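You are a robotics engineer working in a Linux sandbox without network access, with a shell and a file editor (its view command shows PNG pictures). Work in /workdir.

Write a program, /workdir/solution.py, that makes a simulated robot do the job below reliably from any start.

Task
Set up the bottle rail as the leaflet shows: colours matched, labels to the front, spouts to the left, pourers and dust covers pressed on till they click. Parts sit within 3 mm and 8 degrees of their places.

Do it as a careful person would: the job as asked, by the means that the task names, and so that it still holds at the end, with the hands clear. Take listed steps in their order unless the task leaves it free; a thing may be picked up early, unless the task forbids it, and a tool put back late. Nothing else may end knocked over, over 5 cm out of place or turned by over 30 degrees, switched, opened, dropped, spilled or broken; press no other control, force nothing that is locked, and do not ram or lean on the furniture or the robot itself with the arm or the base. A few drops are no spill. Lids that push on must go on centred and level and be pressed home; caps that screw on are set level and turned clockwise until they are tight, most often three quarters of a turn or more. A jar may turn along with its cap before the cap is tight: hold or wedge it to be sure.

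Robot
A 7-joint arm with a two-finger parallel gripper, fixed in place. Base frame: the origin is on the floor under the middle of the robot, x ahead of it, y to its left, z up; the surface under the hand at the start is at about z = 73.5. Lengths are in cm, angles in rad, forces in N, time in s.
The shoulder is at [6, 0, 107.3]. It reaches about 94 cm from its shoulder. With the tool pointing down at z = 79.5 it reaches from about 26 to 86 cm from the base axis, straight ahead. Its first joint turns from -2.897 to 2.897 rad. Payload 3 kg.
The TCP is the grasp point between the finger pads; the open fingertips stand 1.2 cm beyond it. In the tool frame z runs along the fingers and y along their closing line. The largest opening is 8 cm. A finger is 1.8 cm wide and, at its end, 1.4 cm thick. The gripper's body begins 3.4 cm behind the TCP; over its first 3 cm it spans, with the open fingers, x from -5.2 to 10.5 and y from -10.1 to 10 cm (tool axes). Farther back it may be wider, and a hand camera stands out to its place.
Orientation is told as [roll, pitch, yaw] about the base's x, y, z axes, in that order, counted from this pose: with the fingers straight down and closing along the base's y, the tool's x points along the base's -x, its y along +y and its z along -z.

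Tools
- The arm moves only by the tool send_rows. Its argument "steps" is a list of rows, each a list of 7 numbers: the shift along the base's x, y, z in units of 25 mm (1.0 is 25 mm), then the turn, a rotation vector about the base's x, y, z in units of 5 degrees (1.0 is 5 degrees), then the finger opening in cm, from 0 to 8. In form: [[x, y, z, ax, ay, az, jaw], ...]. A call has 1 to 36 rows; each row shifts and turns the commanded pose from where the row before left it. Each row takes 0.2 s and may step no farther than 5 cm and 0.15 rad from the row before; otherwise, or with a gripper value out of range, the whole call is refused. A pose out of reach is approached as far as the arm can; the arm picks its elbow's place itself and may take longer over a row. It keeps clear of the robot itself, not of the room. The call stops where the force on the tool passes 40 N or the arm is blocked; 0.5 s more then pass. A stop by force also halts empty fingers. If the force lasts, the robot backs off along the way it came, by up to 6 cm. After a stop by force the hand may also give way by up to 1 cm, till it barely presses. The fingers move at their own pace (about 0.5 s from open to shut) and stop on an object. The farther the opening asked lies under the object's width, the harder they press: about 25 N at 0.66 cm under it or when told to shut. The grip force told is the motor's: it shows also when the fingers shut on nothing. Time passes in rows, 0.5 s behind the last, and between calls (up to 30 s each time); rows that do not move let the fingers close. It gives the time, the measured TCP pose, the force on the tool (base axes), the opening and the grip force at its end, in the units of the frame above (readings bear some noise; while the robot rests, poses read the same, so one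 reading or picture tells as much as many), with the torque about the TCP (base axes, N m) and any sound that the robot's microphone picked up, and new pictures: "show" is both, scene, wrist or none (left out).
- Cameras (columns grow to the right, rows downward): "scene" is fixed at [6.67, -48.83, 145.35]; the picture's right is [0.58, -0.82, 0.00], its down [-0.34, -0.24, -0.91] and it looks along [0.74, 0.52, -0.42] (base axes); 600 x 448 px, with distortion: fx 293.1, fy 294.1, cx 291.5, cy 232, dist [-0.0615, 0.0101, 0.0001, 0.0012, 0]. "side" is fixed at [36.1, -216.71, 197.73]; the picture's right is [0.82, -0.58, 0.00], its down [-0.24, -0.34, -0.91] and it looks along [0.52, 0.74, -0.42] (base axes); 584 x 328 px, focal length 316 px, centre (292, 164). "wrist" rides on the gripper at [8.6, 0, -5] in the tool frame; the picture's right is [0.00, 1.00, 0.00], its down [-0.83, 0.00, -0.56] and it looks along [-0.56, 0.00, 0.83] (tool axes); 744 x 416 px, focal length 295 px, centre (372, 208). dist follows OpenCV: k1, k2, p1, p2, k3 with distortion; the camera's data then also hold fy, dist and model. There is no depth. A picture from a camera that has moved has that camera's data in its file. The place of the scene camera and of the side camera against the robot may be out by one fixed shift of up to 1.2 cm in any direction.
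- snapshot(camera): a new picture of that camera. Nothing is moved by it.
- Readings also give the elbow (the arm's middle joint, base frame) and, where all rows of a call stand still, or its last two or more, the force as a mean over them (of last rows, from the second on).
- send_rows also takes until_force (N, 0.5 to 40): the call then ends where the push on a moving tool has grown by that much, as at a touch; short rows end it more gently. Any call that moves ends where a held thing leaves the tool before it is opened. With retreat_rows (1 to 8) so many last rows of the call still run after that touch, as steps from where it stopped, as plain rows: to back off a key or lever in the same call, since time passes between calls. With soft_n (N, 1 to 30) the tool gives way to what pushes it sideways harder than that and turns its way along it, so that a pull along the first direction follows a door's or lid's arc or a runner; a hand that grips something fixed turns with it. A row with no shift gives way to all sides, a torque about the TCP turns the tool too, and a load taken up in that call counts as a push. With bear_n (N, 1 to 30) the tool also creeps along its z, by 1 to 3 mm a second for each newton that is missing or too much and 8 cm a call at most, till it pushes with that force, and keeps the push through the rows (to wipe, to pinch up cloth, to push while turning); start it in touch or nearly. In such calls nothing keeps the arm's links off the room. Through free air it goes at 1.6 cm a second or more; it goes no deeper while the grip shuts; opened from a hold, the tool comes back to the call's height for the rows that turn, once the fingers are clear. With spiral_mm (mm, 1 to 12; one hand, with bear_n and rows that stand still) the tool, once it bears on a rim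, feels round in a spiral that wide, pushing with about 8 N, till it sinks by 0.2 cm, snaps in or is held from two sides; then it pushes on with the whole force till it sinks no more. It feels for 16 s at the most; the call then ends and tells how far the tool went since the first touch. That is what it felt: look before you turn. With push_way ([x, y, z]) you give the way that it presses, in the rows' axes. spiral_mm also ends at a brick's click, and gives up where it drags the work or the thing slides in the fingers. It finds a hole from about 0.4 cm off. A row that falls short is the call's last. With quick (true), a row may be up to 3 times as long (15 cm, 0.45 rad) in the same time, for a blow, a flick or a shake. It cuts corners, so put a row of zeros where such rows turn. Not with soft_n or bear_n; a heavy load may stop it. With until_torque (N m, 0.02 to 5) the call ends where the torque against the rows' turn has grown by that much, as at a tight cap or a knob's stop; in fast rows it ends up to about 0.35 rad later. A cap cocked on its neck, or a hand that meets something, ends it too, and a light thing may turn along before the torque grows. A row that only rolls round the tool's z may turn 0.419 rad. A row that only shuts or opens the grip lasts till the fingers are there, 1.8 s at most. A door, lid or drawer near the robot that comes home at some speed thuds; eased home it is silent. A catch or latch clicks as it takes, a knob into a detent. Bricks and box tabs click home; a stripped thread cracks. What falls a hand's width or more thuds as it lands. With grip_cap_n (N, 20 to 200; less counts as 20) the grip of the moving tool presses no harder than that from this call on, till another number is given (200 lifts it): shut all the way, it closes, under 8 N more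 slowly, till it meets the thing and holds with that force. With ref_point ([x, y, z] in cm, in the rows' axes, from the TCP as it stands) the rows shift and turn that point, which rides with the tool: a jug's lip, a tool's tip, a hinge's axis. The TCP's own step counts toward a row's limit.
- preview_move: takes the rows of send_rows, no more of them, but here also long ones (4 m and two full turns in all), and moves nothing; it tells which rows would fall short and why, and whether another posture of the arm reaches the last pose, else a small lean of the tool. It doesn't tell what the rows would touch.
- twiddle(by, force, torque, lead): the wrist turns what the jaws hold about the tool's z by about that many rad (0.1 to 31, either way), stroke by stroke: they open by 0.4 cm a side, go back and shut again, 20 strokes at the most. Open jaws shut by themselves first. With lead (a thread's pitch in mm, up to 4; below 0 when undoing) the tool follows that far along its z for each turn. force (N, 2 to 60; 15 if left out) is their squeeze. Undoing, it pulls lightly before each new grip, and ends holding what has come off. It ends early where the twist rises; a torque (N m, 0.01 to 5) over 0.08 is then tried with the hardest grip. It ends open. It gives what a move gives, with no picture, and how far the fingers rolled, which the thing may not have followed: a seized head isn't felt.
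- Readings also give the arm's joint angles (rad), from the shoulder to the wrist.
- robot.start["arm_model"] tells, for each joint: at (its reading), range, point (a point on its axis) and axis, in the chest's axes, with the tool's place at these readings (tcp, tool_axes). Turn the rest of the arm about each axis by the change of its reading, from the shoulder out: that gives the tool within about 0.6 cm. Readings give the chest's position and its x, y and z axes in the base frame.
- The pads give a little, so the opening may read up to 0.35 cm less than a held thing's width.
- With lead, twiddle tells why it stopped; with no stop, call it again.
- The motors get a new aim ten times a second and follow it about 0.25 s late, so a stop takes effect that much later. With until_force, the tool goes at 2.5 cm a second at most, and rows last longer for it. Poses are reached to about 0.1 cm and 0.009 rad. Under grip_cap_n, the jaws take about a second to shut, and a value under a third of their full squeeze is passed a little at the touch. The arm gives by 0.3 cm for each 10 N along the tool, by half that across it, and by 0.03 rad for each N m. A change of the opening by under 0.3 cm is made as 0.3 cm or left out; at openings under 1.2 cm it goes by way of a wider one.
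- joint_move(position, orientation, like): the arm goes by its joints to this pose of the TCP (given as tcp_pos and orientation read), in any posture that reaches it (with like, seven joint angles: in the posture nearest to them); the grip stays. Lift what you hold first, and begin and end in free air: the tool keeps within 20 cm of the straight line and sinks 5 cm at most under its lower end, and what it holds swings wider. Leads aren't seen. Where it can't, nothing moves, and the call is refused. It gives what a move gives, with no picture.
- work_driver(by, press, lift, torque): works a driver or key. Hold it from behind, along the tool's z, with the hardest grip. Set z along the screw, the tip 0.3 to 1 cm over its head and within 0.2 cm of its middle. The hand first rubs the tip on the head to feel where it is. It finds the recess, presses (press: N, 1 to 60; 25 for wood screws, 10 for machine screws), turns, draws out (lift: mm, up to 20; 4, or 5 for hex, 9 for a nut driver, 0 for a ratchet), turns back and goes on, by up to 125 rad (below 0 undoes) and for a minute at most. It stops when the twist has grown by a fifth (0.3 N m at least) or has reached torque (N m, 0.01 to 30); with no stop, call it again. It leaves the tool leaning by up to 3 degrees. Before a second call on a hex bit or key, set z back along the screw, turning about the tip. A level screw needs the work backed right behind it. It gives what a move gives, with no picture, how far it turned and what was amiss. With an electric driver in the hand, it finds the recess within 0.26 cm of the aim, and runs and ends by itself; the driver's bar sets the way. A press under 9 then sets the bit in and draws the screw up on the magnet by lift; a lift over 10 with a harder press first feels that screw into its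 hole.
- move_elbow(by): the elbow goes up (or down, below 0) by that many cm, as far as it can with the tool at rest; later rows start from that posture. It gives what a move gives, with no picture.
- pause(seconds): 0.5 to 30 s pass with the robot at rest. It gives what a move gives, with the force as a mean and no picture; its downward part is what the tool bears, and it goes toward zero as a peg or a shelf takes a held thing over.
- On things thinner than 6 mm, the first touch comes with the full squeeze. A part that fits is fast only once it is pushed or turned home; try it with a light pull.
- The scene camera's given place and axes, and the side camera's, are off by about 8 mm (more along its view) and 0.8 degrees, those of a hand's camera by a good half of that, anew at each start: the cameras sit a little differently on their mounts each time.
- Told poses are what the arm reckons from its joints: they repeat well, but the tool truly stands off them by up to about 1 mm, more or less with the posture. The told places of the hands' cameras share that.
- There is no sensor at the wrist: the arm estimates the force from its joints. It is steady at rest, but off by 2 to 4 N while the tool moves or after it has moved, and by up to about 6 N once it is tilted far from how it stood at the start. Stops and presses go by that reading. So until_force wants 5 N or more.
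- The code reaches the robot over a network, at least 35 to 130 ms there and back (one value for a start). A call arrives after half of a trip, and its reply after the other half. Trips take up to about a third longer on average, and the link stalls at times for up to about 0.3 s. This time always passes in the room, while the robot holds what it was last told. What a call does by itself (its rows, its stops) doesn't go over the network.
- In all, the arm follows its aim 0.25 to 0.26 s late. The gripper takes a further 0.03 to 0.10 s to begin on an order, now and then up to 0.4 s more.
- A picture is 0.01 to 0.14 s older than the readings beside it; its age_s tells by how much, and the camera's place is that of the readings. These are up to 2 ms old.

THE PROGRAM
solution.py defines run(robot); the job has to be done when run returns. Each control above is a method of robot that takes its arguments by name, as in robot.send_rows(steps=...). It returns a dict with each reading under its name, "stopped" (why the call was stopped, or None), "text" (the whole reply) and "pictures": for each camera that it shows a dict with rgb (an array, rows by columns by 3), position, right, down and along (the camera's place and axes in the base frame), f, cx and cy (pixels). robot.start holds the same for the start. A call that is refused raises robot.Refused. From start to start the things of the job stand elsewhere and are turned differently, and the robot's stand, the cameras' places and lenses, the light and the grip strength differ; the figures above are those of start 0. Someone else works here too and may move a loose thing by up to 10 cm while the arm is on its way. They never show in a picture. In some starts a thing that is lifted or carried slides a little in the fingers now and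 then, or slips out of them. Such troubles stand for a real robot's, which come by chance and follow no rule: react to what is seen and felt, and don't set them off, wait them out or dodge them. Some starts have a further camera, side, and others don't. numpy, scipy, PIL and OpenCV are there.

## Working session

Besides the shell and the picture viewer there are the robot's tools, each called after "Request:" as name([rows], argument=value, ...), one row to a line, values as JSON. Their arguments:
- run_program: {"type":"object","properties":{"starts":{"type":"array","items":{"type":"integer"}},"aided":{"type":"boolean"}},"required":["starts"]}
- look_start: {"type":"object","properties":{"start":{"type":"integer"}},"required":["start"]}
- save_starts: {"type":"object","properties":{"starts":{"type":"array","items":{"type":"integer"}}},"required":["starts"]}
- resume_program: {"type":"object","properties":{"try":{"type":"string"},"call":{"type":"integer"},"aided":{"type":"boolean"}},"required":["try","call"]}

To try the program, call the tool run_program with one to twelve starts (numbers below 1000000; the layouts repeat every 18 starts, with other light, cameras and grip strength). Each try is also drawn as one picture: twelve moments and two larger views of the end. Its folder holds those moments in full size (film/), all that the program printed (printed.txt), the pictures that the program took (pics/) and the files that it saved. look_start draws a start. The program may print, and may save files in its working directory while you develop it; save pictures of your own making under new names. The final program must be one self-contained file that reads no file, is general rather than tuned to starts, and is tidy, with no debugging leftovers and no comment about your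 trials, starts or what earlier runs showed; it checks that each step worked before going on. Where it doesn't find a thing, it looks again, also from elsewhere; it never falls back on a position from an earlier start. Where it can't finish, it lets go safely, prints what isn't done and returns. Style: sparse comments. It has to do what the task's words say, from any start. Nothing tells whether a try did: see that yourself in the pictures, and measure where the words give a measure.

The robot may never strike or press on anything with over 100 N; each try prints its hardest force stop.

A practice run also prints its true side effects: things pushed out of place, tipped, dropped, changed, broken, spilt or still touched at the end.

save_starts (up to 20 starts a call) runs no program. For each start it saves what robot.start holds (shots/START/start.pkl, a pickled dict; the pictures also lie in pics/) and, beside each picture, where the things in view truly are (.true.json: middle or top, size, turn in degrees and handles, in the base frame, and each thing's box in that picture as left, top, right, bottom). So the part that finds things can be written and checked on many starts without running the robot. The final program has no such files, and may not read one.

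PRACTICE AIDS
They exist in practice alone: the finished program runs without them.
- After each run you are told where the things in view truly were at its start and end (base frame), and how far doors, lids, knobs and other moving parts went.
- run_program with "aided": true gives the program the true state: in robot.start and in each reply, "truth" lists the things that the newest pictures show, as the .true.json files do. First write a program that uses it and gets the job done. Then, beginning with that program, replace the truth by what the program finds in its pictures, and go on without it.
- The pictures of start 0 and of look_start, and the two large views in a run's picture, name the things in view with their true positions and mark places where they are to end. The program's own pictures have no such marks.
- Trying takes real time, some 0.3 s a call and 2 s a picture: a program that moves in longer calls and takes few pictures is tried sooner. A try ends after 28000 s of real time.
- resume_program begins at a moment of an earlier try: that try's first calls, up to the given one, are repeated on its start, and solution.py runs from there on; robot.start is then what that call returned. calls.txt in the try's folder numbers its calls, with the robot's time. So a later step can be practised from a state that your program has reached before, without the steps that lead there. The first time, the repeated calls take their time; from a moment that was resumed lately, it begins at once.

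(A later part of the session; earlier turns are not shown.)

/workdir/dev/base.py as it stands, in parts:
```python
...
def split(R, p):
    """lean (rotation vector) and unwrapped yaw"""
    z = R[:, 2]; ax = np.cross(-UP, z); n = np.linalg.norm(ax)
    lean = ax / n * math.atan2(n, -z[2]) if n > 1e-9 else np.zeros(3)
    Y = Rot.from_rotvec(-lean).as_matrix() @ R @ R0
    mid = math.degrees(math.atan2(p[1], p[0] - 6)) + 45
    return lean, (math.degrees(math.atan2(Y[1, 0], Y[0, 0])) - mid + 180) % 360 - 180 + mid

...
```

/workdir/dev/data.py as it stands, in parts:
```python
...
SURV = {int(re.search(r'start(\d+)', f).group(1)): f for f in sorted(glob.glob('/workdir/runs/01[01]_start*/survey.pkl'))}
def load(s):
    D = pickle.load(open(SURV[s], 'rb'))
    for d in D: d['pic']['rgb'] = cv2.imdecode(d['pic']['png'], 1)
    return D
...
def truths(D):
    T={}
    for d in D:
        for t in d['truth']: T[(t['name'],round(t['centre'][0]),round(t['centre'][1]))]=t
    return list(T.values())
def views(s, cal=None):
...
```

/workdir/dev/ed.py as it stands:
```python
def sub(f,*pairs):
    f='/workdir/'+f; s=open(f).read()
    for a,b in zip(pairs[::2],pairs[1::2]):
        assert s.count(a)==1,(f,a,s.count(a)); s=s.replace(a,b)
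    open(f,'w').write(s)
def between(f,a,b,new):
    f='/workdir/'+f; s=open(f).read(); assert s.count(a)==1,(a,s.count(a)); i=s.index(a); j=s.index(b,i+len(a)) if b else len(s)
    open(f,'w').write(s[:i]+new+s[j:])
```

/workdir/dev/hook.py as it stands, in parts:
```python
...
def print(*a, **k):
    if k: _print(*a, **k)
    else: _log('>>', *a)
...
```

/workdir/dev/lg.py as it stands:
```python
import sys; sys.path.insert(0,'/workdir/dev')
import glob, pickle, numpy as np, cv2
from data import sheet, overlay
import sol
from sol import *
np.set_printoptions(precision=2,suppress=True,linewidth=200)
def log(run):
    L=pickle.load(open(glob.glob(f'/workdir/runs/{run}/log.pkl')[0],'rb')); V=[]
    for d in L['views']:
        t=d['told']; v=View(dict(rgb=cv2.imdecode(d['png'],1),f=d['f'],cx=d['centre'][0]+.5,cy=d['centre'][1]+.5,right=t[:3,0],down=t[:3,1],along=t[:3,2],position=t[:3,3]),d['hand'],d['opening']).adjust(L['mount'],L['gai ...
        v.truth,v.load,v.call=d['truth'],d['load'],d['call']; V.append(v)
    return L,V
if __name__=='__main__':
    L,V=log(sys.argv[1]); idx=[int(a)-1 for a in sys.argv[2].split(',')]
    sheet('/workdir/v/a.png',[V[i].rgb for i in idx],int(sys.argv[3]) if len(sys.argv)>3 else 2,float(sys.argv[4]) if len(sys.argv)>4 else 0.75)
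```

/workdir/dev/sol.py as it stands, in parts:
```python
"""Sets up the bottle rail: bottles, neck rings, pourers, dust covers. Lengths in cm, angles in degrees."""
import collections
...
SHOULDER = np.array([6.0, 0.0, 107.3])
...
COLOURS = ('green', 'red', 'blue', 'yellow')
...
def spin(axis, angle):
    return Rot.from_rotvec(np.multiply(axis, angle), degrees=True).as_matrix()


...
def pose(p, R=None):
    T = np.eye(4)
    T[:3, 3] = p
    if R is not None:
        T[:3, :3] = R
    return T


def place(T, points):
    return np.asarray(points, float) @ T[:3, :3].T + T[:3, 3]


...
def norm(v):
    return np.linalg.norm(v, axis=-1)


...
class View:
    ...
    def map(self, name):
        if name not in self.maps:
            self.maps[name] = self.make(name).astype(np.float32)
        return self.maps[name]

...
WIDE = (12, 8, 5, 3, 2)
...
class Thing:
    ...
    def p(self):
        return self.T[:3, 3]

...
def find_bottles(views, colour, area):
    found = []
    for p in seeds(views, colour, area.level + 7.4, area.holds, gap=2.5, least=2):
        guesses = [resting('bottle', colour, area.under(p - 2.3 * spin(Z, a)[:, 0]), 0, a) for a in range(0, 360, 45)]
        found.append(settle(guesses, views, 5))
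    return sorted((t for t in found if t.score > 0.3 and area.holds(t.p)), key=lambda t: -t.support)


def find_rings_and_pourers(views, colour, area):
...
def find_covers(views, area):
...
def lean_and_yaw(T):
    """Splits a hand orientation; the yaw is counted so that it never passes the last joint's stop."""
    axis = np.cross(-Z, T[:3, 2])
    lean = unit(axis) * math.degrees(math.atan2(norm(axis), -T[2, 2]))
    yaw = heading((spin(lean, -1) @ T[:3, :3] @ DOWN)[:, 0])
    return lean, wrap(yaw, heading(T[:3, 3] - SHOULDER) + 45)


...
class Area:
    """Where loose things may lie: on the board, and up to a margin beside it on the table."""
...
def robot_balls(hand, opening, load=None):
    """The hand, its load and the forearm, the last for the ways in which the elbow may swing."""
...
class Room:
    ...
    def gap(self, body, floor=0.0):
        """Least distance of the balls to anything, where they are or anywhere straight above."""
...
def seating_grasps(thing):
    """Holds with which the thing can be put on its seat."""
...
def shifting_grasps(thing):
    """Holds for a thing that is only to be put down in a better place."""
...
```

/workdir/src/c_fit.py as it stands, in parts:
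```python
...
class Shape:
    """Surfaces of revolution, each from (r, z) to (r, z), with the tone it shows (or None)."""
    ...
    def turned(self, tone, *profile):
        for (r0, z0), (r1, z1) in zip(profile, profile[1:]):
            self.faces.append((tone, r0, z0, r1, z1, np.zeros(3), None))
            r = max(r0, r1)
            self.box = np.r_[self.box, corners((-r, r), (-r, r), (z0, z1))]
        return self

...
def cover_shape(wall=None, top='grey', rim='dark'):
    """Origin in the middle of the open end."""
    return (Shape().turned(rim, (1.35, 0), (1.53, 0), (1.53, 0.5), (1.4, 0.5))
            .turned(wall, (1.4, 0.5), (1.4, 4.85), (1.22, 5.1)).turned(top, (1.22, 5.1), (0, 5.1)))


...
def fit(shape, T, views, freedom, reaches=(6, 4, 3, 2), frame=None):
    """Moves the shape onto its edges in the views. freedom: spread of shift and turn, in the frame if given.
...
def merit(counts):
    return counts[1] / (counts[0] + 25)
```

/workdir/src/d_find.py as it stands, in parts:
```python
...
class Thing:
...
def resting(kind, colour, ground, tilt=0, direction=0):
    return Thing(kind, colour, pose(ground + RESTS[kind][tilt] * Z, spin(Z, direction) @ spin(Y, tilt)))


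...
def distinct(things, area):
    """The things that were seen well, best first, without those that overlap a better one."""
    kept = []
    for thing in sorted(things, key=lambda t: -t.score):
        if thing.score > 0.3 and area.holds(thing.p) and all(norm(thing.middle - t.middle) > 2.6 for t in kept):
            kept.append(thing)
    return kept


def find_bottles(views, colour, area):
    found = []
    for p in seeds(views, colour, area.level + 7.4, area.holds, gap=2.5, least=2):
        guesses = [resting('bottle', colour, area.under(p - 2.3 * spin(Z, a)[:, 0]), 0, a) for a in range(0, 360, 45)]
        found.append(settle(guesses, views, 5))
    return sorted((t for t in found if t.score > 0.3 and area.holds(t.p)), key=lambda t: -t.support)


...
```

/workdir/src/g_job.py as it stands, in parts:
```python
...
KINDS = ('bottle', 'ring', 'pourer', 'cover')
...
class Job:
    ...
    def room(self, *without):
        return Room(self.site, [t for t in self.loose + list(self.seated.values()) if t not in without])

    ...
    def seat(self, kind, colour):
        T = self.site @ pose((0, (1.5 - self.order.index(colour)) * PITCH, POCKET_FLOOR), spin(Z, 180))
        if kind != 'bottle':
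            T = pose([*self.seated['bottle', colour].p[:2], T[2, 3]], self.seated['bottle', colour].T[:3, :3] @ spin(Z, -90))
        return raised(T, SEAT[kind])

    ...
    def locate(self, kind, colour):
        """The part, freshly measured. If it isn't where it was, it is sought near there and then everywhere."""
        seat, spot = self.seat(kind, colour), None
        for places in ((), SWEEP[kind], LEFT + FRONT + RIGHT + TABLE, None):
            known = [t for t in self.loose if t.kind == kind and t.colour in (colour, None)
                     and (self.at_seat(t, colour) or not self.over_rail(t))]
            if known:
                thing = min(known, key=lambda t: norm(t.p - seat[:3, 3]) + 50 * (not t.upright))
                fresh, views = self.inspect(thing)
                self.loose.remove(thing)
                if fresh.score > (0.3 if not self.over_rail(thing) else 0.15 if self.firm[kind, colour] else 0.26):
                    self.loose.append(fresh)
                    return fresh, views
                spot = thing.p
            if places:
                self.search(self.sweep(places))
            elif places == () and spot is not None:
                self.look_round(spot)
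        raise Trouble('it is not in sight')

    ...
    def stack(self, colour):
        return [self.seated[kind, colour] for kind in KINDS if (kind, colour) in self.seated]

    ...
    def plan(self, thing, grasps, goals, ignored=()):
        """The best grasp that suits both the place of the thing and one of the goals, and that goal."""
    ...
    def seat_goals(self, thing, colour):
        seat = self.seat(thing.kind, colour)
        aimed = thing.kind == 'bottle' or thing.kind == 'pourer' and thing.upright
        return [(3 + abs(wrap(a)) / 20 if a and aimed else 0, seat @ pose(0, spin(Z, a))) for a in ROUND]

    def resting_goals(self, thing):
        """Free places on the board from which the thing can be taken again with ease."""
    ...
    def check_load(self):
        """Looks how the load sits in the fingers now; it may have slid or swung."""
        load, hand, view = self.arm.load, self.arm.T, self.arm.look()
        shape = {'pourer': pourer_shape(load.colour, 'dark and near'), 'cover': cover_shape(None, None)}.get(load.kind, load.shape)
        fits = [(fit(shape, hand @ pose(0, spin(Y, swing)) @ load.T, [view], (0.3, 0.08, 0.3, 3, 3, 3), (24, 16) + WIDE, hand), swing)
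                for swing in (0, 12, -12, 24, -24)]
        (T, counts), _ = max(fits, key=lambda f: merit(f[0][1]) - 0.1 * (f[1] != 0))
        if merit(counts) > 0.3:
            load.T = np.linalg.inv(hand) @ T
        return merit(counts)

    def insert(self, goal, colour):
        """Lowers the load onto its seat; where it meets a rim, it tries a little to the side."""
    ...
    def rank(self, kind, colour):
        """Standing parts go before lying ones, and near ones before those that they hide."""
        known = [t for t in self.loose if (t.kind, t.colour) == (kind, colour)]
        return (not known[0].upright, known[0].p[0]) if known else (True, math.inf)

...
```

View /workdir/v/a.png

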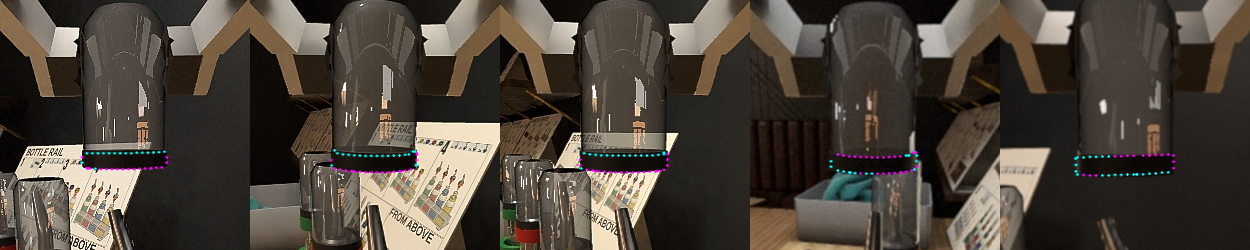

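```bash
cd /workdir/dev; cat > t5.py <<'E'
from lg import *
import re,os
D=pickle.load(open('loads.pkl','rb'))
if not os.path.exists('covers.pkl'):
    C=[]
    for run in ('015_start0','017_start16','019_start4','017_start1','017_start5'):
        L,V=log(run)
        for l in open(f'/workdir/runs/{run}/log.txt'):
            m=re.match(r'\[\d+ v(\d+)\] inspect cover \[\s*(\S+)\s+(\S+)\s+(\S+)\s*\] (-?\d+)(L?)',l)
            if m:
                i=int(m[1]); p=np.array([float(m[k]) for k in (2,3,4)]); C.append((pose(p,spin(Z,float(m[5]))@spin(Y,90*bool(m[6]))),V[i-(1 if p[2]>80 else 2):i]))
    pickle.dump(C,open('covers.pkl','wb'))
C=pickle.load(open('covers.pkl','rb'))
def cs(h,r,wall=None, top='grey', rim='dark'):
    return (Shape().turned(rim, (1.35, 0), (r, 0), (r, h), (1.4, h)).turned(wall, (1.4, h), (1.4, 4.85), (1.22, 5.1)).turned(top, (1.22, 5.1), (0, 5.1)))
for h,r in ((.5,1.53),(.58,1.53),(.64,1.53),(.58,1.49),(.58,1.57)):
    E={}
    for run,i,v in D:
        k,c,H=v.load
        if k!='cover': continue
        t=min([t for t in v.truth if 'cover' in t['name']],key=lambda t:norm(place(v.hand@H,(0,0,2.55))-t['centre']))
        res=[fit(cs(h,r,None,None),v.hand@pose(0,spin(Y,a))@H,[v],(0.3,0.08,0.3,3,3,3),(24,16)+WIDE,v.hand) for a in (0,12,-12)]
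        E.setdefault('load'+'L'*int(H[2,2]>-.8),[]).append([*(place(res[0][0],(0,0,2.55))-t['centre']),merit(res[0][1]),max(merit(x[1]) for x in res[1:])])
    for T,vs in C:
        up=T[2,2]>.5; rail=T[2,3]>80
        T,cn=fit(cs(h,r) if up else cs(h,r,'grey',None),T,vs,(1,1,.5*rail,0,0,25*(not up)),WIDE)
        t=min([t for t in vs[-1].truth if 'cover' in t['name']],key=lambda t:norm(place(T,(0,0,2.55))-t['centre']))
        E.setdefault('rail' if rail else 'up' if up else 'lying',[]).append([*(place(T,(0,0,2.55))-t['centre']),merit(cn),0])
    print(h,r,' | '.join(f'{k} e{np.sqrt((np.array(e)[:,:2]**2).sum(1).mean()):.2f} m{np.array(e)[:,3].mean():.2f}/{np.array(e)[:,3].min():.2f} ({np.array(e)[:,4].mean():.2f})' for k,e in E.items()))
E
python t5.py
```

```text
0.5 1.53 load e0.10 m0.61/0.53 (0.40) | loadL e0.09 m0.39/0.31 (0.50) | up e0.11 m0.60/0.47 (0.00) | rail e0.17 m0.40/0.30 (0.00) | lying e0.16 m0.46/0.36 (0.00)
0.58 1.53 load e0.11 m0.53/0.40 (0.45) | loadL e0.08 m0.58/0.45 (0.46) | up e0.11 m0.55/0.45 (0.00) | rail e0.18 m0.41/0.28 (0.00) | lying e0.15 m0.55/0.43 (0.00)
0.64 1.53 load e0.14 m0.39/0.30 (0.46) | loadL e0.05 m0.47/0.33 (0.41) | up e0.11 m0.54/0.44 (0.00) | rail e0.20 m0.38/0.26 (0.00) | lying e0.16 m0.54/0.41 (0.00)
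0.58 1.49 load e0.13 m0.62/0.45 (0.39) | loadL e0.12 m0.56/0.37 (0.48) | up e0.12 m0.55/0.43 (0.00) | rail e0.22 m0.42/0.33 (0.00) | lying e0.15 m0.54/0.42 (0.00)
0.58 1.57 load e0.11 m0.36/0.26 (0.50) | loadL e0.08 m0.55/0.41 (0.46) | up e0.10 m0.53/0.40 (0.00) | rail e0.16 m0.38/0.27 (0.00) | lying e0.17 m0.51/0.40 (0.00)
```

```bash
cd /workdir/dev; python - <<'E'
from ed import *
sub('src/c_fit.py','(1.53, 0), (1.53, 0.5), (1.4, 0.5))','(1.52, 0), (1.52, 0.56), (1.4, 0.56))','turned(wall, (1.4, 0.5)','turned(wall, (1.4, 0.56)')
sub('src/g_job.py','0.1 * (f[1] != 0)','0.15 * (f[1] != 0)')
E
./build.sh dev/hook.py; cat par.sh; cat > t8.py <<'E'
"""finders on logged sweeps: every candidate against the truth"""
from lg import *
import time
N=dict(green='gin',red='rum',blue='vodka',yellow='tequila')
def check(t,truth):
    name={'bottle':N.get(t.colour),'ring':f'{t.colour} neck','pourer':f'{t.colour} pourer','cover':'cover'}[t.kind]; m=place(t.T,(0,0,dict(bottle=8.25,ring=0,pourer=1.5,cover=2.55)[t.kind]))
    c=[x for x in truth if name in x['name']]
    if not c: return 99,0
    x=min(c,key=lambda x:norm(m-x['centre'])); return norm(m-x['centre']),t.tilt-x['tilt']
if __name__=='__main__':
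  jobs=[(r,1,18) for r in ('015_start0','015_start9','017_start16','019_start4','019_start14','017_start13','017_start1','017_start5')]+[('017_start13',113,122),('017_start13',122,124),('019_start14',106,108),('019_start14',109,111),('017_start13',138,155)]
  for run,a,b in jobs[int(sys.argv[-1])::2]:
    L,V=log(run); vs=V[a:b]; area=Area(L['site'],20); truth=[t for v in vs for t in v.truth]; t0=time.time()
    F=[t for c in COLOURS for t in find_bottles(vs,c,area)+find_rings_and_pourers(vs,c,area)]+find_covers(vs,area); good=[];o=''
    for t in F:
        e,d=check(t,truth)
        if e<.7 and abs(d)<10: good.append(t); o+=f' [{t.kind[0]}L{t.tilt:.0f} {e:.2f} m{t.score:.2f}]'*(not t.upright)
        else: o+=f' BAD {t.colour} {t.kind} {t.p.round()} L{t.tilt:.0f} m{t.score:.2f} e{e:.1f}'
    print(run,a,len(good),'good',o,f'{time.time()-t0:.0f}s',flush=True)
E
(OMP_NUM_THREADS=1 python t8.py 0 > /tmp/a0 & OMP_NUM_THREADS=1 python t8.py 1 > /tmp/a1; wait; cat /tmp/a0 /tmp/a1)
```

```text
#!/bin/bash
export OMP_NUM_THREADS=1 OPENBLAS_NUM_THREADS=1
python3 "$@" 0 > /tmp/o0.txt 2>&1 & python3 "$@" 1 > /tmp/o1.txt 2>&1; wait; cat /tmp/o0.txt /tmp/o1.txt
015_start0 1 20 good  [pL90 0.07 m0.81] [cL90 0.19 m0.60] 62s
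017_start16 1 19 good  [pL90 0.16 m0.69] [cL90 0.19 m0.68] [cL90 0.20 m0.62] BAD None cover [52. 47. 74.] L0 m0.31 e40.4 54s
019_start14 1 18 good  [pL90 0.05 m0.86] [cL90 0.05 m0.54] 57s
017_start1 1 20 good  [cL90 0.10 m0.56] 55s
017_start13 113 6 good  [pL114 0.22 m0.79] 12s
019_start14 106 1 good  [pL114 0.12 m0.80] 1s
017_start13 138 5 good  30s
015_start9 1 20 good  [pL90 0.13 m0.71] [pL90 0.17 m0.86] 57s
019_start4 1 17 good  [pL90 0.06 m0.75] [cL90 0.11 m0.54] 47s
017_start13 1 19 good  BAD None cover [53. 47. 74.] L0 m0.31 e38.9 58s
017_start5 1 20 good  [cL90 0.02 m0.63] [cL90 0.12 m0.61] [cL90 0.11 m0.50] BAD None cover [ 52. -26.  76.] L90 m0.32 e4.5 60s
017_start13 122 2 good  [pL114 0.28 m0.72] BAD green ring [74. 34. 76.] L90 m0.31 e12.8 2s
019_start14 109 3 good  [pL114 0.11 m0.82] [cL90 0.17 m0.40] 2s
```

```bash
cd /workdir; grep -h "search cover" runs/01[5-9]*/log.txt | cut -c1-150;  grep -h "v18\] search [br]" runs/01[5-9]*/log.txt | grep -o "[a-z][brp]([^)]*)" | sed 's/^.//; s/(.*[0-9]\(L*\)|/\1 /; s/)//' | sort | awk '{if(!($1 in m)){m[$1]=$2; print}}'
```

```text
[36 v18] search cover Nc(51,8|0.71) Nc(51,1|0.64) Nc(51,-13|0.58) Nc(47,-5L|0.57)
[36 v18] search cover Nc(51,1|0.64) Nc(51,-6|0.62) Nc(51,8|0.59) Nc(51,-13|0.54)
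[36 v18] search cover Nc(56,3|0.66) Nc(56,-11|0.60) Nc(54,-1L|0.54) Nc(56,-18|0.48)
[36 v18] search cover Nc(51,8|0.68) Nc(51,-6|0.67) Nc(51,1|0.64) Nc(51,-13|0.53)
[36 v18] search cover Nc(55,7L|0.62) Nc(53,-4L|0.61) Nc(51,1|0.60) Nc(51,-13|0.55)
[36 v18] search cover Nc(53,-26L|0.62) Nc(51,-2|0.61) Nc(51,-15L|0.55) Nc(49,-5L|0.51)
[36 v18] search cover Nc(51,1|0.64) Nc(51,8|0.63) Nc(52,-7L|0.58) Nc(51,-13|0.56)
[36 v18] search cover Nc(51,1|0.60) Nc(51,8|0.60) Nc(48,-15L|0.56) Nc(51,-6|0.52)
[656 v133] search cover Nc(51,1|0.64)
b 0.49
p 0.50
pL 0.65
r 0.76
```

```bash
cd /workdir/dev; python - <<'E'
from ed import *
sub('src/d_find.py','if thing.score > 0.3 and area','if thing.score > 0.36 and area','if t.score > 0.3 and area','if t.score > 0.36 and area')
sub('src/g_job.py',"(0.3 if not self.over_rail","(0.33 if not self.over_rail")
E
./build.sh dev/hook.py; sed -n 1,47p data.py | grep -n "def \|SURV\|sh" | head -20; cat > t9.py <<'E'
"""plans for every layout, from the truth"""
import sys,time,types; sys.path.insert(0,'/workdir/dev')
from data import *; from sol import *
np.set_printoptions(precision=1,suppress=True,linewidth=200)
K=dict(gin='green',rum='red',vodka='blue',tequila='yellow')
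def thing(t):
    n=t['name']; p=np.array([*t['centre'][:2],74.4]); c=next((c for c in COLOURS if c in n),None)
    if 'bottle' in n: return resting('bottle',K[n.split()[1]],p,0,t['yaw']-90)
    if 'neck ring' in n: return resting('ring',c,p)
    k='pourer' if 'pourer' in n else 'cover' if 'cover' in n else None
    if not k: return
    if t['tilt']<20: return resting(k,c,p,0,t['yaw']+180)
    d=t['yaw']+(90 if k=='pourer' else -90); return resting(k,c,p-(1.5 if k=='pourer' else 2.55)*spin(Z,d)[:,0],90,d)
def hd(T): lean,yaw=lean_and_yaw(T); return f'y{yaw:.0f}p{math.degrees(math.asin(-T[2,0])):.0f}'
def job_for(s):
    D,V=views(s); j=Job.__new__(Job); j.arm=types.SimpleNamespace(can_reach=lambda *a:True); j.order=COLOURS; j.seated={}; j.bad_holds=[]
    j.site=pose(np.array([71.8,19,74.4])+D[1]['sh']); j.loose=[x for x in map(thing,truths(D)) if x]; return j
def place_it(j,t,c,always=False):
    o=''
    for go in range(3):
        t0=time.time(); direct=j.plan(t,seating_grasps(t),j.seat_goals(t,c),j.stack(c)); plan=direct or j.plan(t,shifting_grasps(t),j.resting_goals(t))
        if not plan: return o+f' NO PLAN {c} {t.kind} {t.p}'
        g,goal=plan; H=goal@np.linalg.inv(t.T)@g.hand; gap=j.room(t).gap(robot_balls(g.hand,g.opening)); gap2=j.room(t,*j.stack(c)).gap(robot_balls(H,g.opening))
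        if not direct or min(gap,gap2)<.7 or not t.upright or always: o+=f" {c[0]}{t.kind[0]}{'' if t.upright else 'L'}[{hd(g.hand)} w{g.width} g{gap:.1f}>{hd(H)} g{gap2:.1f}{'' if direct else f' by {norm(goal[:2,3]-t.p[:2]):.0f}'}]"
        j.loose.remove(t); t=Thing(t.kind,t.colour,goal)
        if direct: j.seated[t.kind,c]=t; return o
        j.loose.append(t)
    return o+' LOOP'
if __name__=='__main__':
  for s in sorted(SURV)[int(sys.argv[1])::2]:
    j=job_for(s); o=f'{s}: {len(j.loose)}'; t0=time.time()
    for kind in KINDS:
        for c in sorted(COLOURS,key=lambda c:j.rank(kind,c)):
            known=[t for t in j.loose if t.kind==kind and t.colour in(c,None)]
            if not known or len(j.stack(c))<KINDS.index(kind): continue
            o+=place_it(j,min(known,key=lambda t:norm(t.p-j.seat(kind,c)[:3,3])+50*(not t.upright)),c)
    print(o,f'{time.time()-t0:.0f}s',flush=True)
E
./par.sh t9.py
```

```text
2:SURV = {int(re.search(r'start(\d+)', f).group(1)): f for f in sorted(glob.glob('/workdir/runs/01[01]_start*/survey.pkl'))}
3:def load(s):
4:    D = pickle.load(open(SURV[s], 'rb'))
7:def sheet(out, ims, cols, sc=1, flip=True):
14:    def __init__(s,d,c):
18:    def px(s,P):
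20:    def ortho(s,o,ex,ey,w,h,k=60,grid=True):
22:        u,v=np.meshgrid((np.arange(int(w*k))+.5)/k,(np.arange(int(h*k))+.5)/k)
29:    def facing(s,P,half,k=30,grid=False):
32:def cams(s):
34:def truths(D):
39:def views(s, cal=None):
43:    sh = D[1]['sh']; P = np.array([[x, y, 74.4] for x in (47, 49, 55, 57, 65) for y in np.arange(12, 30, 1.5)]) + sh
0: 16 bpL[y106p12 w3.2 g1.2>y-0p12 g1.6 by 14] bpL[y180p-42 w3.2 g1.4>y-0p48 g0.9] ycL[y-3p-42 w3.0 g1.3>y90p48 g4.8] 13s
2: 16 br[y132p-20 w4.2 g0.3>y52p-20 g1.3] 10s
4: 16 bpL[y55p24 w1.04 g1.2>y70p24 g3.3 by 11] bpL[y150p-42 w3.2 g1.4>y-0p48 g0.9] ycL[y37p-42 w3.0 g1.3>y30p48 g1.8] 13s
6: 16 bpL[y236p-42 w3.2 g0.5>y0p48 g0.9] 10s
8: 16 bpL[y70p12 w3.2 g1.6>y105p12 g1.6 by 25] bpL[y90p-42 w3.2 g1.4>y-0p48 g0.9] gpL[y-51p-45 w3.2 g0.4>y-10p45 g1.4] 12s
Traceback (most recent call last):
  File "/workdir/dev/t9.py", line 31, in <module>
    j=job_for(s); o=f'{s}: {len(j.loose)}'; t0=time.time()
  File "/workdir/dev/t9.py", line 17, in job_for
    j.site=pose(np.array([71.8,19,74.4])+D[1]['sh']); j.loose=[x for x in map(thing,truths(D)) if x]; return j
                                                                          ~~~^^^^^^^^^^^^^^^^^
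  File "/workdir/dev/t9.py", line 8, in thing
    if 'bottle' in n: return resting('bottle',K[n.split()[1]],p,0,t['yaw']-90)
                                              ~^^^^^^^^^^^^^^
KeyError: 'board'
1: 16 ycL[y-44p-42 w3.0 g1.3>y80p48 g4.3] 12s
3: 16 bpL[y74p12 w1.04 g1.5>y70p12 g3.5 by 10] bpL[y150p-42 w3.2 g1.4>y-0p48 g0.9] 13s
5: 16 rcL[y91p-0 w3.0 g1.6>y-60p-0 g1.6 by 5] rcL[y120p-45 w3.0 g1.3>y70p45 g1.2] bcL[y-90p-0 w3.0 g1.6>y90p-0 g1.6 by 3] bcL[y90p-45 w3.0 g1.3>y90p45 g1.2] ycL[y-38p-0 w3.0 g1.6>y-90p-0 g1.6 by 1] ycL[y90p-42 w3.0 g1.3>y80p48 g4.3] 18s
7: 16 gr[y78p-0 w4.2 g0.7>y48p-0 g1.8] 10s
9: 16 bpL[y105p12 w0.72 g1.1>y135p12 g1.6 by 10] bpL[y150p-42 w3.2 g1.4>y40p48 g1.8] ypL[y33p-0 w0.72 g1.1>y90p-0 g1.6 by 5] ypL[y90p-42 w3.2 g1.4>y80p48 g4.3] 14s
12: 16 ycL[y110p-42 w3.0 g1.3>y70p48 g3.9] 12s
15: 16 bpL[y245p-42 w3.2 g0.4>y0p48 g0.9] rcL[y37p-0 w3.0 g1.6>y120p-0 g1.6 by 3] rcL[y-60p-45 w3.0 g1.3>y70p45 g1.2] bcL[y73p-0 w3.0 g1.6>y-60p-0 g1.6 by 4] bcL[y120p-45 w3.0 g1.3>y90p45 g1.2] ycL[y39p-0 w3.0 g1.6>y-60p-0 g1.6 by 2] ycL[y120p-42 w3.0 g1.3>y80p48 g4.3] 18s
Traceback (most recent call last):
  File "/workdir/dev/t9.py", line 31, in <module>
    j=job_for(s); o=f'{s}: {len(j.loose)}'; t0=time.time()
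  File "/workdir/dev/t9.py", line 17, in job_for
    j.site=pose(np.array([71.8,19,74.4])+D[1]['sh']); j.loose=[x for x in map(thing,truths(D)) if x]; return j
                                                                          ~~~^^^^^^^^^^^^^^^^^
  File "/workdir/dev/t9.py", line 8, in thing
    if 'bottle' in n: return resting('bottle',K[n.split()[1]],p,0,t['yaw']-90)
                                              ~^^^^^^^^^^^^^^
KeyError: 'board'
```

```bash
cd /workdir/dev; sed -i "s/    if 'bottle' in n: return/    if 'bottle' in n and n.split()[1] in K: return/; s/for s in sorted(SURV)\[int/for s in [10,11,13,14,16,17][int/" t9.py; ./par.sh t9.py
cat > t10.py <<'E'
"""how far out can a ring be taken"""
from t9 import *
j=job_for(13); j.loose=[t for t in j.loose if t.kind=='pourer']
for c in COLOURS: j.seated['bottle',c]=Thing('bottle',c,j.seat('bottle',c))
for y in (40,45,50,53,56,58,60,62)[int(sys.argv[1])::2]:
    o=f'{y}:'
    for x in (60,66,70,72,74,76,78):
        t=resting('ring','red',np.array([x,y,74.4])); j.loose.append(t)
        p=j.plan(t,seating_grasps(t),j.seat_goals(t,'red'),j.stack('red')); j.loose.remove(t)
        o+=f' {x}:'+(f'{hd(p[0].hand)}g{j.room().gap(robot_balls(p[0].hand,p[0].opening)):.1f}' if p else f'none({norm(t.p-SHOULDER):.0f})')
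    print(o,flush=True)
E
./par.sh t10.py | sort
```

```text
10: 16 bpL[y123p24 w1.04 g1.4>y20p24 g1.1 by 13] bpL[y-60p-42 w3.2 g1.4>y-0p48 g0.9] ycL[y-17p-0 w3.0 g1.6>y90p-0 g1.6 by 3] ycL[y90p-42 w3.0 g1.3>y80p48 g4.3] 15s
Traceback (most recent call last):
  File "/workdir/dev/t9.py", line 31, in <module>
    j=job_for(s); o=f'{s}: {len(j.loose)}'; t0=time.time()
  File "/workdir/dev/t9.py", line 16, in job_for
    D,V=views(s); j=Job.__new__(Job); j.arm=types.SimpleNamespace(can_reach=lambda *a:True); j.order=COLOURS; j.seated={}; j.bad_holds=[]
        ~~~~~^^^
  File "/workdir/dev/data.py", line 41, in views
    D = load(s); c = pickle.load(open('/workdir/dev/cal.pkl', 'rb'))[s]
  File "/workdir/dev/data.py", line 4, in load
    D = pickle.load(open(SURV[s], 'rb'))
                         ~~~~^^^
KeyError: 13
Traceback (most recent call last):
  File "/workdir/dev/t9.py", line 31, in <module>
    j=job_for(s); o=f'{s}: {len(j.loose)}'; t0=time.time()
  File "/workdir/dev/t9.py", line 16, in job_for
    D,V=views(s); j=Job.__new__(Job); j.arm=types.SimpleNamespace(can_reach=lambda *a:True); j.order=COLOURS; j.seated={}; j.bad_holds=[]
        ~~~~~^^^
  File "/workdir/dev/data.py", line 41, in views
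    D = load(s); c = pickle.load(open('/workdir/dev/cal.pkl', 'rb'))[s]
  File "/workdir/dev/data.py", line 4, in load
    D = pickle.load(open(SURV[s], 'rb'))
                         ~~~~^^^
KeyError: 11
                         ~~~~^^^
                         ~~~~^^^
        ~~~~~^^^
        ~~~~~^^^
    D = load(s); c = pickle.load(open('/workdir/dev/cal.pkl', 'rb'))[s]
    D = load(s); c = pickle.load(open('/workdir/dev/cal.pkl', 'rb'))[s]
    D = pickle.load(open(SURV[s], 'rb'))
    D = pickle.load(open(SURV[s], 'rb'))
    D,V=views(s); j=Job.__new__(Job); j.arm=types.SimpleNamespace(can_reach=lambda *a:True); j.order=COLOURS; j.seated={}; j.bad_holds=[]
    D,V=views(s); j=Job.__new__(Job); j.arm=types.SimpleNamespace(can_reach=lambda *a:True); j.order=COLOURS; j.seated={}; j.bad_holds=[]
    j=job_for(13); j.loose=[t for t in j.loose if t.kind=='pourer']
    j=job_for(13); j.loose=[t for t in j.loose if t.kind=='pourer']
  File "/workdir/dev/data.py", line 4, in load
  File "/workdir/dev/data.py", line 4, in load
  File "/workdir/dev/data.py", line 41, in views
  File "/workdir/dev/data.py", line 41, in views
  File "/workdir/dev/t10.py", line 3, in <module>
  File "/workdir/dev/t10.py", line 3, in <module>
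  File "/workdir/dev/t9.py", line 16, in job_for
  File "/workdir/dev/t9.py", line 16, in job_for
KeyError: 13
KeyError: 13
Traceback (most recent call last):
Traceback (most recent call last):
```

```bash
cd /workdir; ls; ls dev runs; wc -l src/*.py solution.py; cat src/a_geom.py src/b_view.py
```

```text
dev
pics
runs
shots
solution.py
src
src_v1
start0
v
dev:
M0.pkl
M1.pkl
M10.pkl
M12.pkl
M14.pkl
M15.pkl
M16.pkl
M17.pkl
M2.pkl
M3.pkl
M4.pkl
M5.pkl
M6.pkl
M7.pkl
M8.pkl
M9.pkl
base.py
build.sh
cal.pkl
cal1.py
calib0.py
col.py
covers.pkl
data.py
drift.py
ed.py
hist.py
hook.py
hook2.py
jo.py
lay.py
lg.py
loads.pkl
m0.py
par.sh
resume.py
show.py
show.sh
sol.py
sp.py
sp2.py
sp3.py
sp4.py
t1.py
t10.py
t2.py
t3.py
t4.py
t5.py
t6.py
t7.py
t8.py
t9.py
tri.py
x1.py

runs:
002_start5
003_start0
004_start0
005_start7
006_start0
007_start0
008_start0
009_start0
010_start0
010_start1
010_start2
010_start3
010_start4
010_start5
010_start6
010_start7
010_start8
011_start10
011_start12
011_start14
011_start15
011_start16
011_start17
011_start2
011_start9
012_start7
013_start13
013_start7
014_start2
014_start5
015_start0
015_start9
016_start0
017_start1
017_start13
017_start16
017_start5
018_start5
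019_start14
019_start4
    71 src/a_geom.py
   124 src/b_view.py
   171 src/c_fit.py
   185 src/d_find.py
   123 src/e_arm.py
   158 src/f_plan.py
   474 src/g_job.py
  1388 solution.py
  2694 total
"""Sets up the bottle rail: bottles, neck rings, pourers, dust covers. Lengths in cm, angles in degrees."""
import collections
import itertools
import math

import cv2
import numpy as np
from scipy.optimize import least_squares
from scipy.spatial.transform import Rotation as Rot

X, Y, Z = np.eye(3)
DOWN = np.diag([-1.0, 1.0, -1.0])
SHOULDER = np.array([6.0, 0.0, 107.3])
UPPER_ARM, FOREARM, WRIST_OFFSET, FLANGE = 32.66, 39.28, 8.8, 20.7
STRETCH = UPPER_ARM + FOREARM
CAMERA, CAMERA_WAY = np.array([8.6, 0.0, -5.0]), np.array([-0.56, 0.0, 0.83])
COLOURS = ('green', 'red', 'blue', 'yellow')


# ---------------------------------------------------------------- geometry

def spin(axis, angle):
    return Rot.from_rotvec(np.multiply(axis, angle), degrees=True).as_matrix()


def tool(yaw=0.0, pitch=0.0, roll=0.0):
    """Hand orientation. At yaw 0 the camera looks along +x; pitch swings the fingers that way."""
    return spin(Z, yaw) @ spin(Y, -pitch) @ spin(X, roll) @ DOWN


def pose(p, R=None):
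    T = np.eye(4)
    T[:3, 3] = p
    if R is not None:
        T[:3, :3] = R
    return T


def place(T, points):
    return np.asarray(points, float) @ T[:3, :3].T + T[:3, 3]


def wrap(angle, middle=0.0):
    return (angle - middle + 180) % 360 - 180 + middle


def heading(v):
    return math.degrees(math.atan2(v[1], v[0]))


def norm(v):
    return np.linalg.norm(v, axis=-1)


def unit(v):
    return v / (norm(v)[..., None] + 1e-12)


def ramp(x, low, high):
    return np.clip((x - low) / (high - low), 0, 1)


def corners(xs, ys, zs):
    return np.array(list(itertools.product(xs, ys, zs)), float)


def distance(a, b):
    """Shift and turn between two poses."""
    return norm(a[:3, 3] - b[:3, 3]), math.degrees(Rot.from_matrix(a[:3, :3].T @ b[:3, :3]).magnitude())


# ---------------------------------------------------------------- pictures

BOARD_TINT = np.array([0.11, 0.0, -0.21], np.float32)
USUAL_GAINS = np.array([0.92, 1.0, 1.13], np.float32)
# hue round the board's own colour, its spread, and the saturation at which the tone begins and is full
TONES = {'red': (0, 40, 0.2, 0.6), 'blue': (118, 35, 0.32, 0.54), 'green': (200, 42, 0.15, 0.45),
         'yellow': (267, 26, 0.16, 0.5), 'grey': (120, 40, 0.07, 0.2)}
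DARK_WIDTHS = {'dark': 25, 'dark and near': 75}  # pixels


class View:
    """A wrist picture with its camera."""

    def __init__(self, picture, hand, opening):
        self.rgb = picture['rgb']
        self.hand, self.opening = hand, opening
        self.f = picture['f']
        self.centre = np.array([picture['cx'], picture['cy']]) - 0.5
        self.size = np.array(self.rgb.shape[1::-1])
        u, _, vt = np.linalg.svd(np.array([picture['right'], picture['down'], picture['along']], float).T)
        self.told = pose(picture['position'], u @ vt)
        self.adjust(np.zeros(6), USUAL_GAINS)

    def adjust(self, mount, gains):
        T = self.told @ pose(mount[3:], Rot.from_rotvec(mount[:3]).as_matrix())
        self.o, self.A, self.gains, self.maps = T[:3, 3], T[:3, :3], gains, {}
        return self

    def px(self, points):
        q = (np.asarray(points, float) - self.o) @ self.A
        return q[..., :2] / np.maximum(q[..., 2:], 0.1) * self.f + self.centre

    def rays(self, uv):
        uv = (np.asarray(uv, float) - self.centre) / self.f
        return unit(uv @ self.A[:, :2].T + self.A[:, 2])

    def on_plane(self, uv, z):
        d = self.rays(uv)
        return self.o + d * (z - self.o[2]) / np.minimum(d[..., 2:], -1e-3)

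    def sample(self, name, uv):
        uv = np.asarray(uv, np.float32)
        grid = uv if uv.ndim == 3 else uv.reshape(-1, 1, 2)
        out = cv2.remap(self.map(name), grid, None, cv2.INTER_LINEAR)
        return out.reshape(uv.shape[:-1] + out.shape[2:])

    def sees(self, points):
        return self.sample('open', self.px(points).clip(-9, 9999)) > 0.99

    def map(self, name):
        if name not in self.maps:
            self.maps[name] = self.make(name).astype(np.float32)
        return self.maps[name]

    def make(self, name):
        if name == 'image':
            return cv2.GaussianBlur(self.rgb.astype(np.float32), (0, 0), 0.6)
        if name == 'log':
            return np.log(self.map('image') * self.gains + 5)
        if name == 'open':
            mask = np.zeros(self.rgb.shape[:2], np.uint8)
            mask[2:-2, 2:-2] = 1
            w = self.opening / 2
            tip = corners((-1.0, 1.05), (w - 0.1, w + 1.65), (-0.7, 1.3))
            shank = np.r_[corners((-1.1, 1.1), (w + 0.7, w + 1.7), (-0.5,)),
                          corners((-1.4, 1.4), (w + 1.3, w + 3.8), (-3.6,))]
            for part, side in itertools.product((tip, shank), (1, -1)):
                uv = self.px(place(self.hand, part * [1, side, 1]))
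                cv2.fillConvexPoly(mask, cv2.convexHull(uv.round().astype(np.int32)), 0)
            return mask
        L = self.map('log')
        if name in DARK_WIDTHS:
            light = L.max(2)
            around = cv2.morphologyEx(light, cv2.MORPH_CLOSE, np.ones((DARK_WIDTHS[name],) * 2, np.uint8))
            return ramp(around - light, 0.2, 0.8)
        u, v = L[..., 0] - L[..., 1] - BOARD_TINT[0], L[..., 2] - L[..., 1] - BOARD_TINT[2]
        hue, spread, low, high = TONES[name]
        off = abs(wrap(np.degrees(np.arctan2(v, u)) - hue))
        return ramp(np.hypot(u, v), low, high) * ramp(off, spread + 6, spread - 6)


def calibrate(views):
    """Turn and shift of the camera on its mount, from features that the views share."""
    sift = cv2.SIFT_create(contrastThreshold=0.015, enable_precise_upscale=True)
    features = []
    for view in views:
        keys, codes = sift.detectAndCompute(cv2.cvtColor(view.rgb, cv2.COLOR_RGB2GRAY),
                                            view.map('open').astype(np.uint8))
        if len(keys) > 20:
            features.append((view, view.rays([k.pt for k in keys]) @ view.A,
                             np.sqrt(codes / codes.sum(1, keepdims=True))))
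    told = np.array([view.told for view, _, _ in features])
    pairs = []
    for (i, (_, a, code_a)), (j, (_, b, code_b)) in itertools.combinations(enumerate(features), 2):
        if norm(told[i, :3, 3] - told[j, :3, 3]) > 4:
            pairs += [(i, j, *a[m.queryIdx], *b[m.trainIdx]) for m, n in cv2.BFMatcher().knnMatch(code_a, code_b, k=2)
                      if m.distance < 0.75 * n.distance]

    def meet(mount, pairs):
        T = told @ pose(mount[3:], Rot.from_rotvec(mount[:3]).as_matrix())
        Ta, Tb = T[pairs[:, 0].astype(int)], T[pairs[:, 1].astype(int)]
        a = np.einsum('nij,nj->ni', Ta[:, :3, :3], pairs[:, 2:5])
        b = np.einsum('nij,nj->ni', Tb[:, :3, :3], pairs[:, 5:8])
        base = Tb[:, :3, 3] - Ta[:, :3, 3]
        n, ta, tb = np.cross(a, b), np.cross(base, a), np.cross(base, b)
        miss = views[0].f * (base * n).sum(1) / np.hypot(norm(ta), norm(tb))
        return miss, np.minimum((ta * n).sum(1), (tb * n).sum(1)) / ((n * n).sum(1) + 1e-12)

    mount, pairs = np.zeros(6), np.array(pairs).reshape(-1, 8)
    miss, depth = meet(mount, pairs)
    pairs = pairs[(abs(miss) < 25) & (depth > 12) & (depth < 80)]
    key = (pairs[:, 0] * len(views) + pairs[:, 1]).astype(int)
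    count = np.bincount(key)[key]
    pairs, weight = pairs[count >= 6], np.minimum(1, np.sqrt(30 / count[count >= 6]))
    if len(pairs) < 100:
        return mount
    for scale in (3, 1, 0.3):
        def residual(mount):
            miss = meet(mount, pairs)[0] / scale
            return weight * np.sign(miss) * np.sqrt(np.log1p(miss ** 2))
        mount = least_squares(residual, mount, x_scale=[0.01] * 3 + [1] * 3).x
    return mount
```

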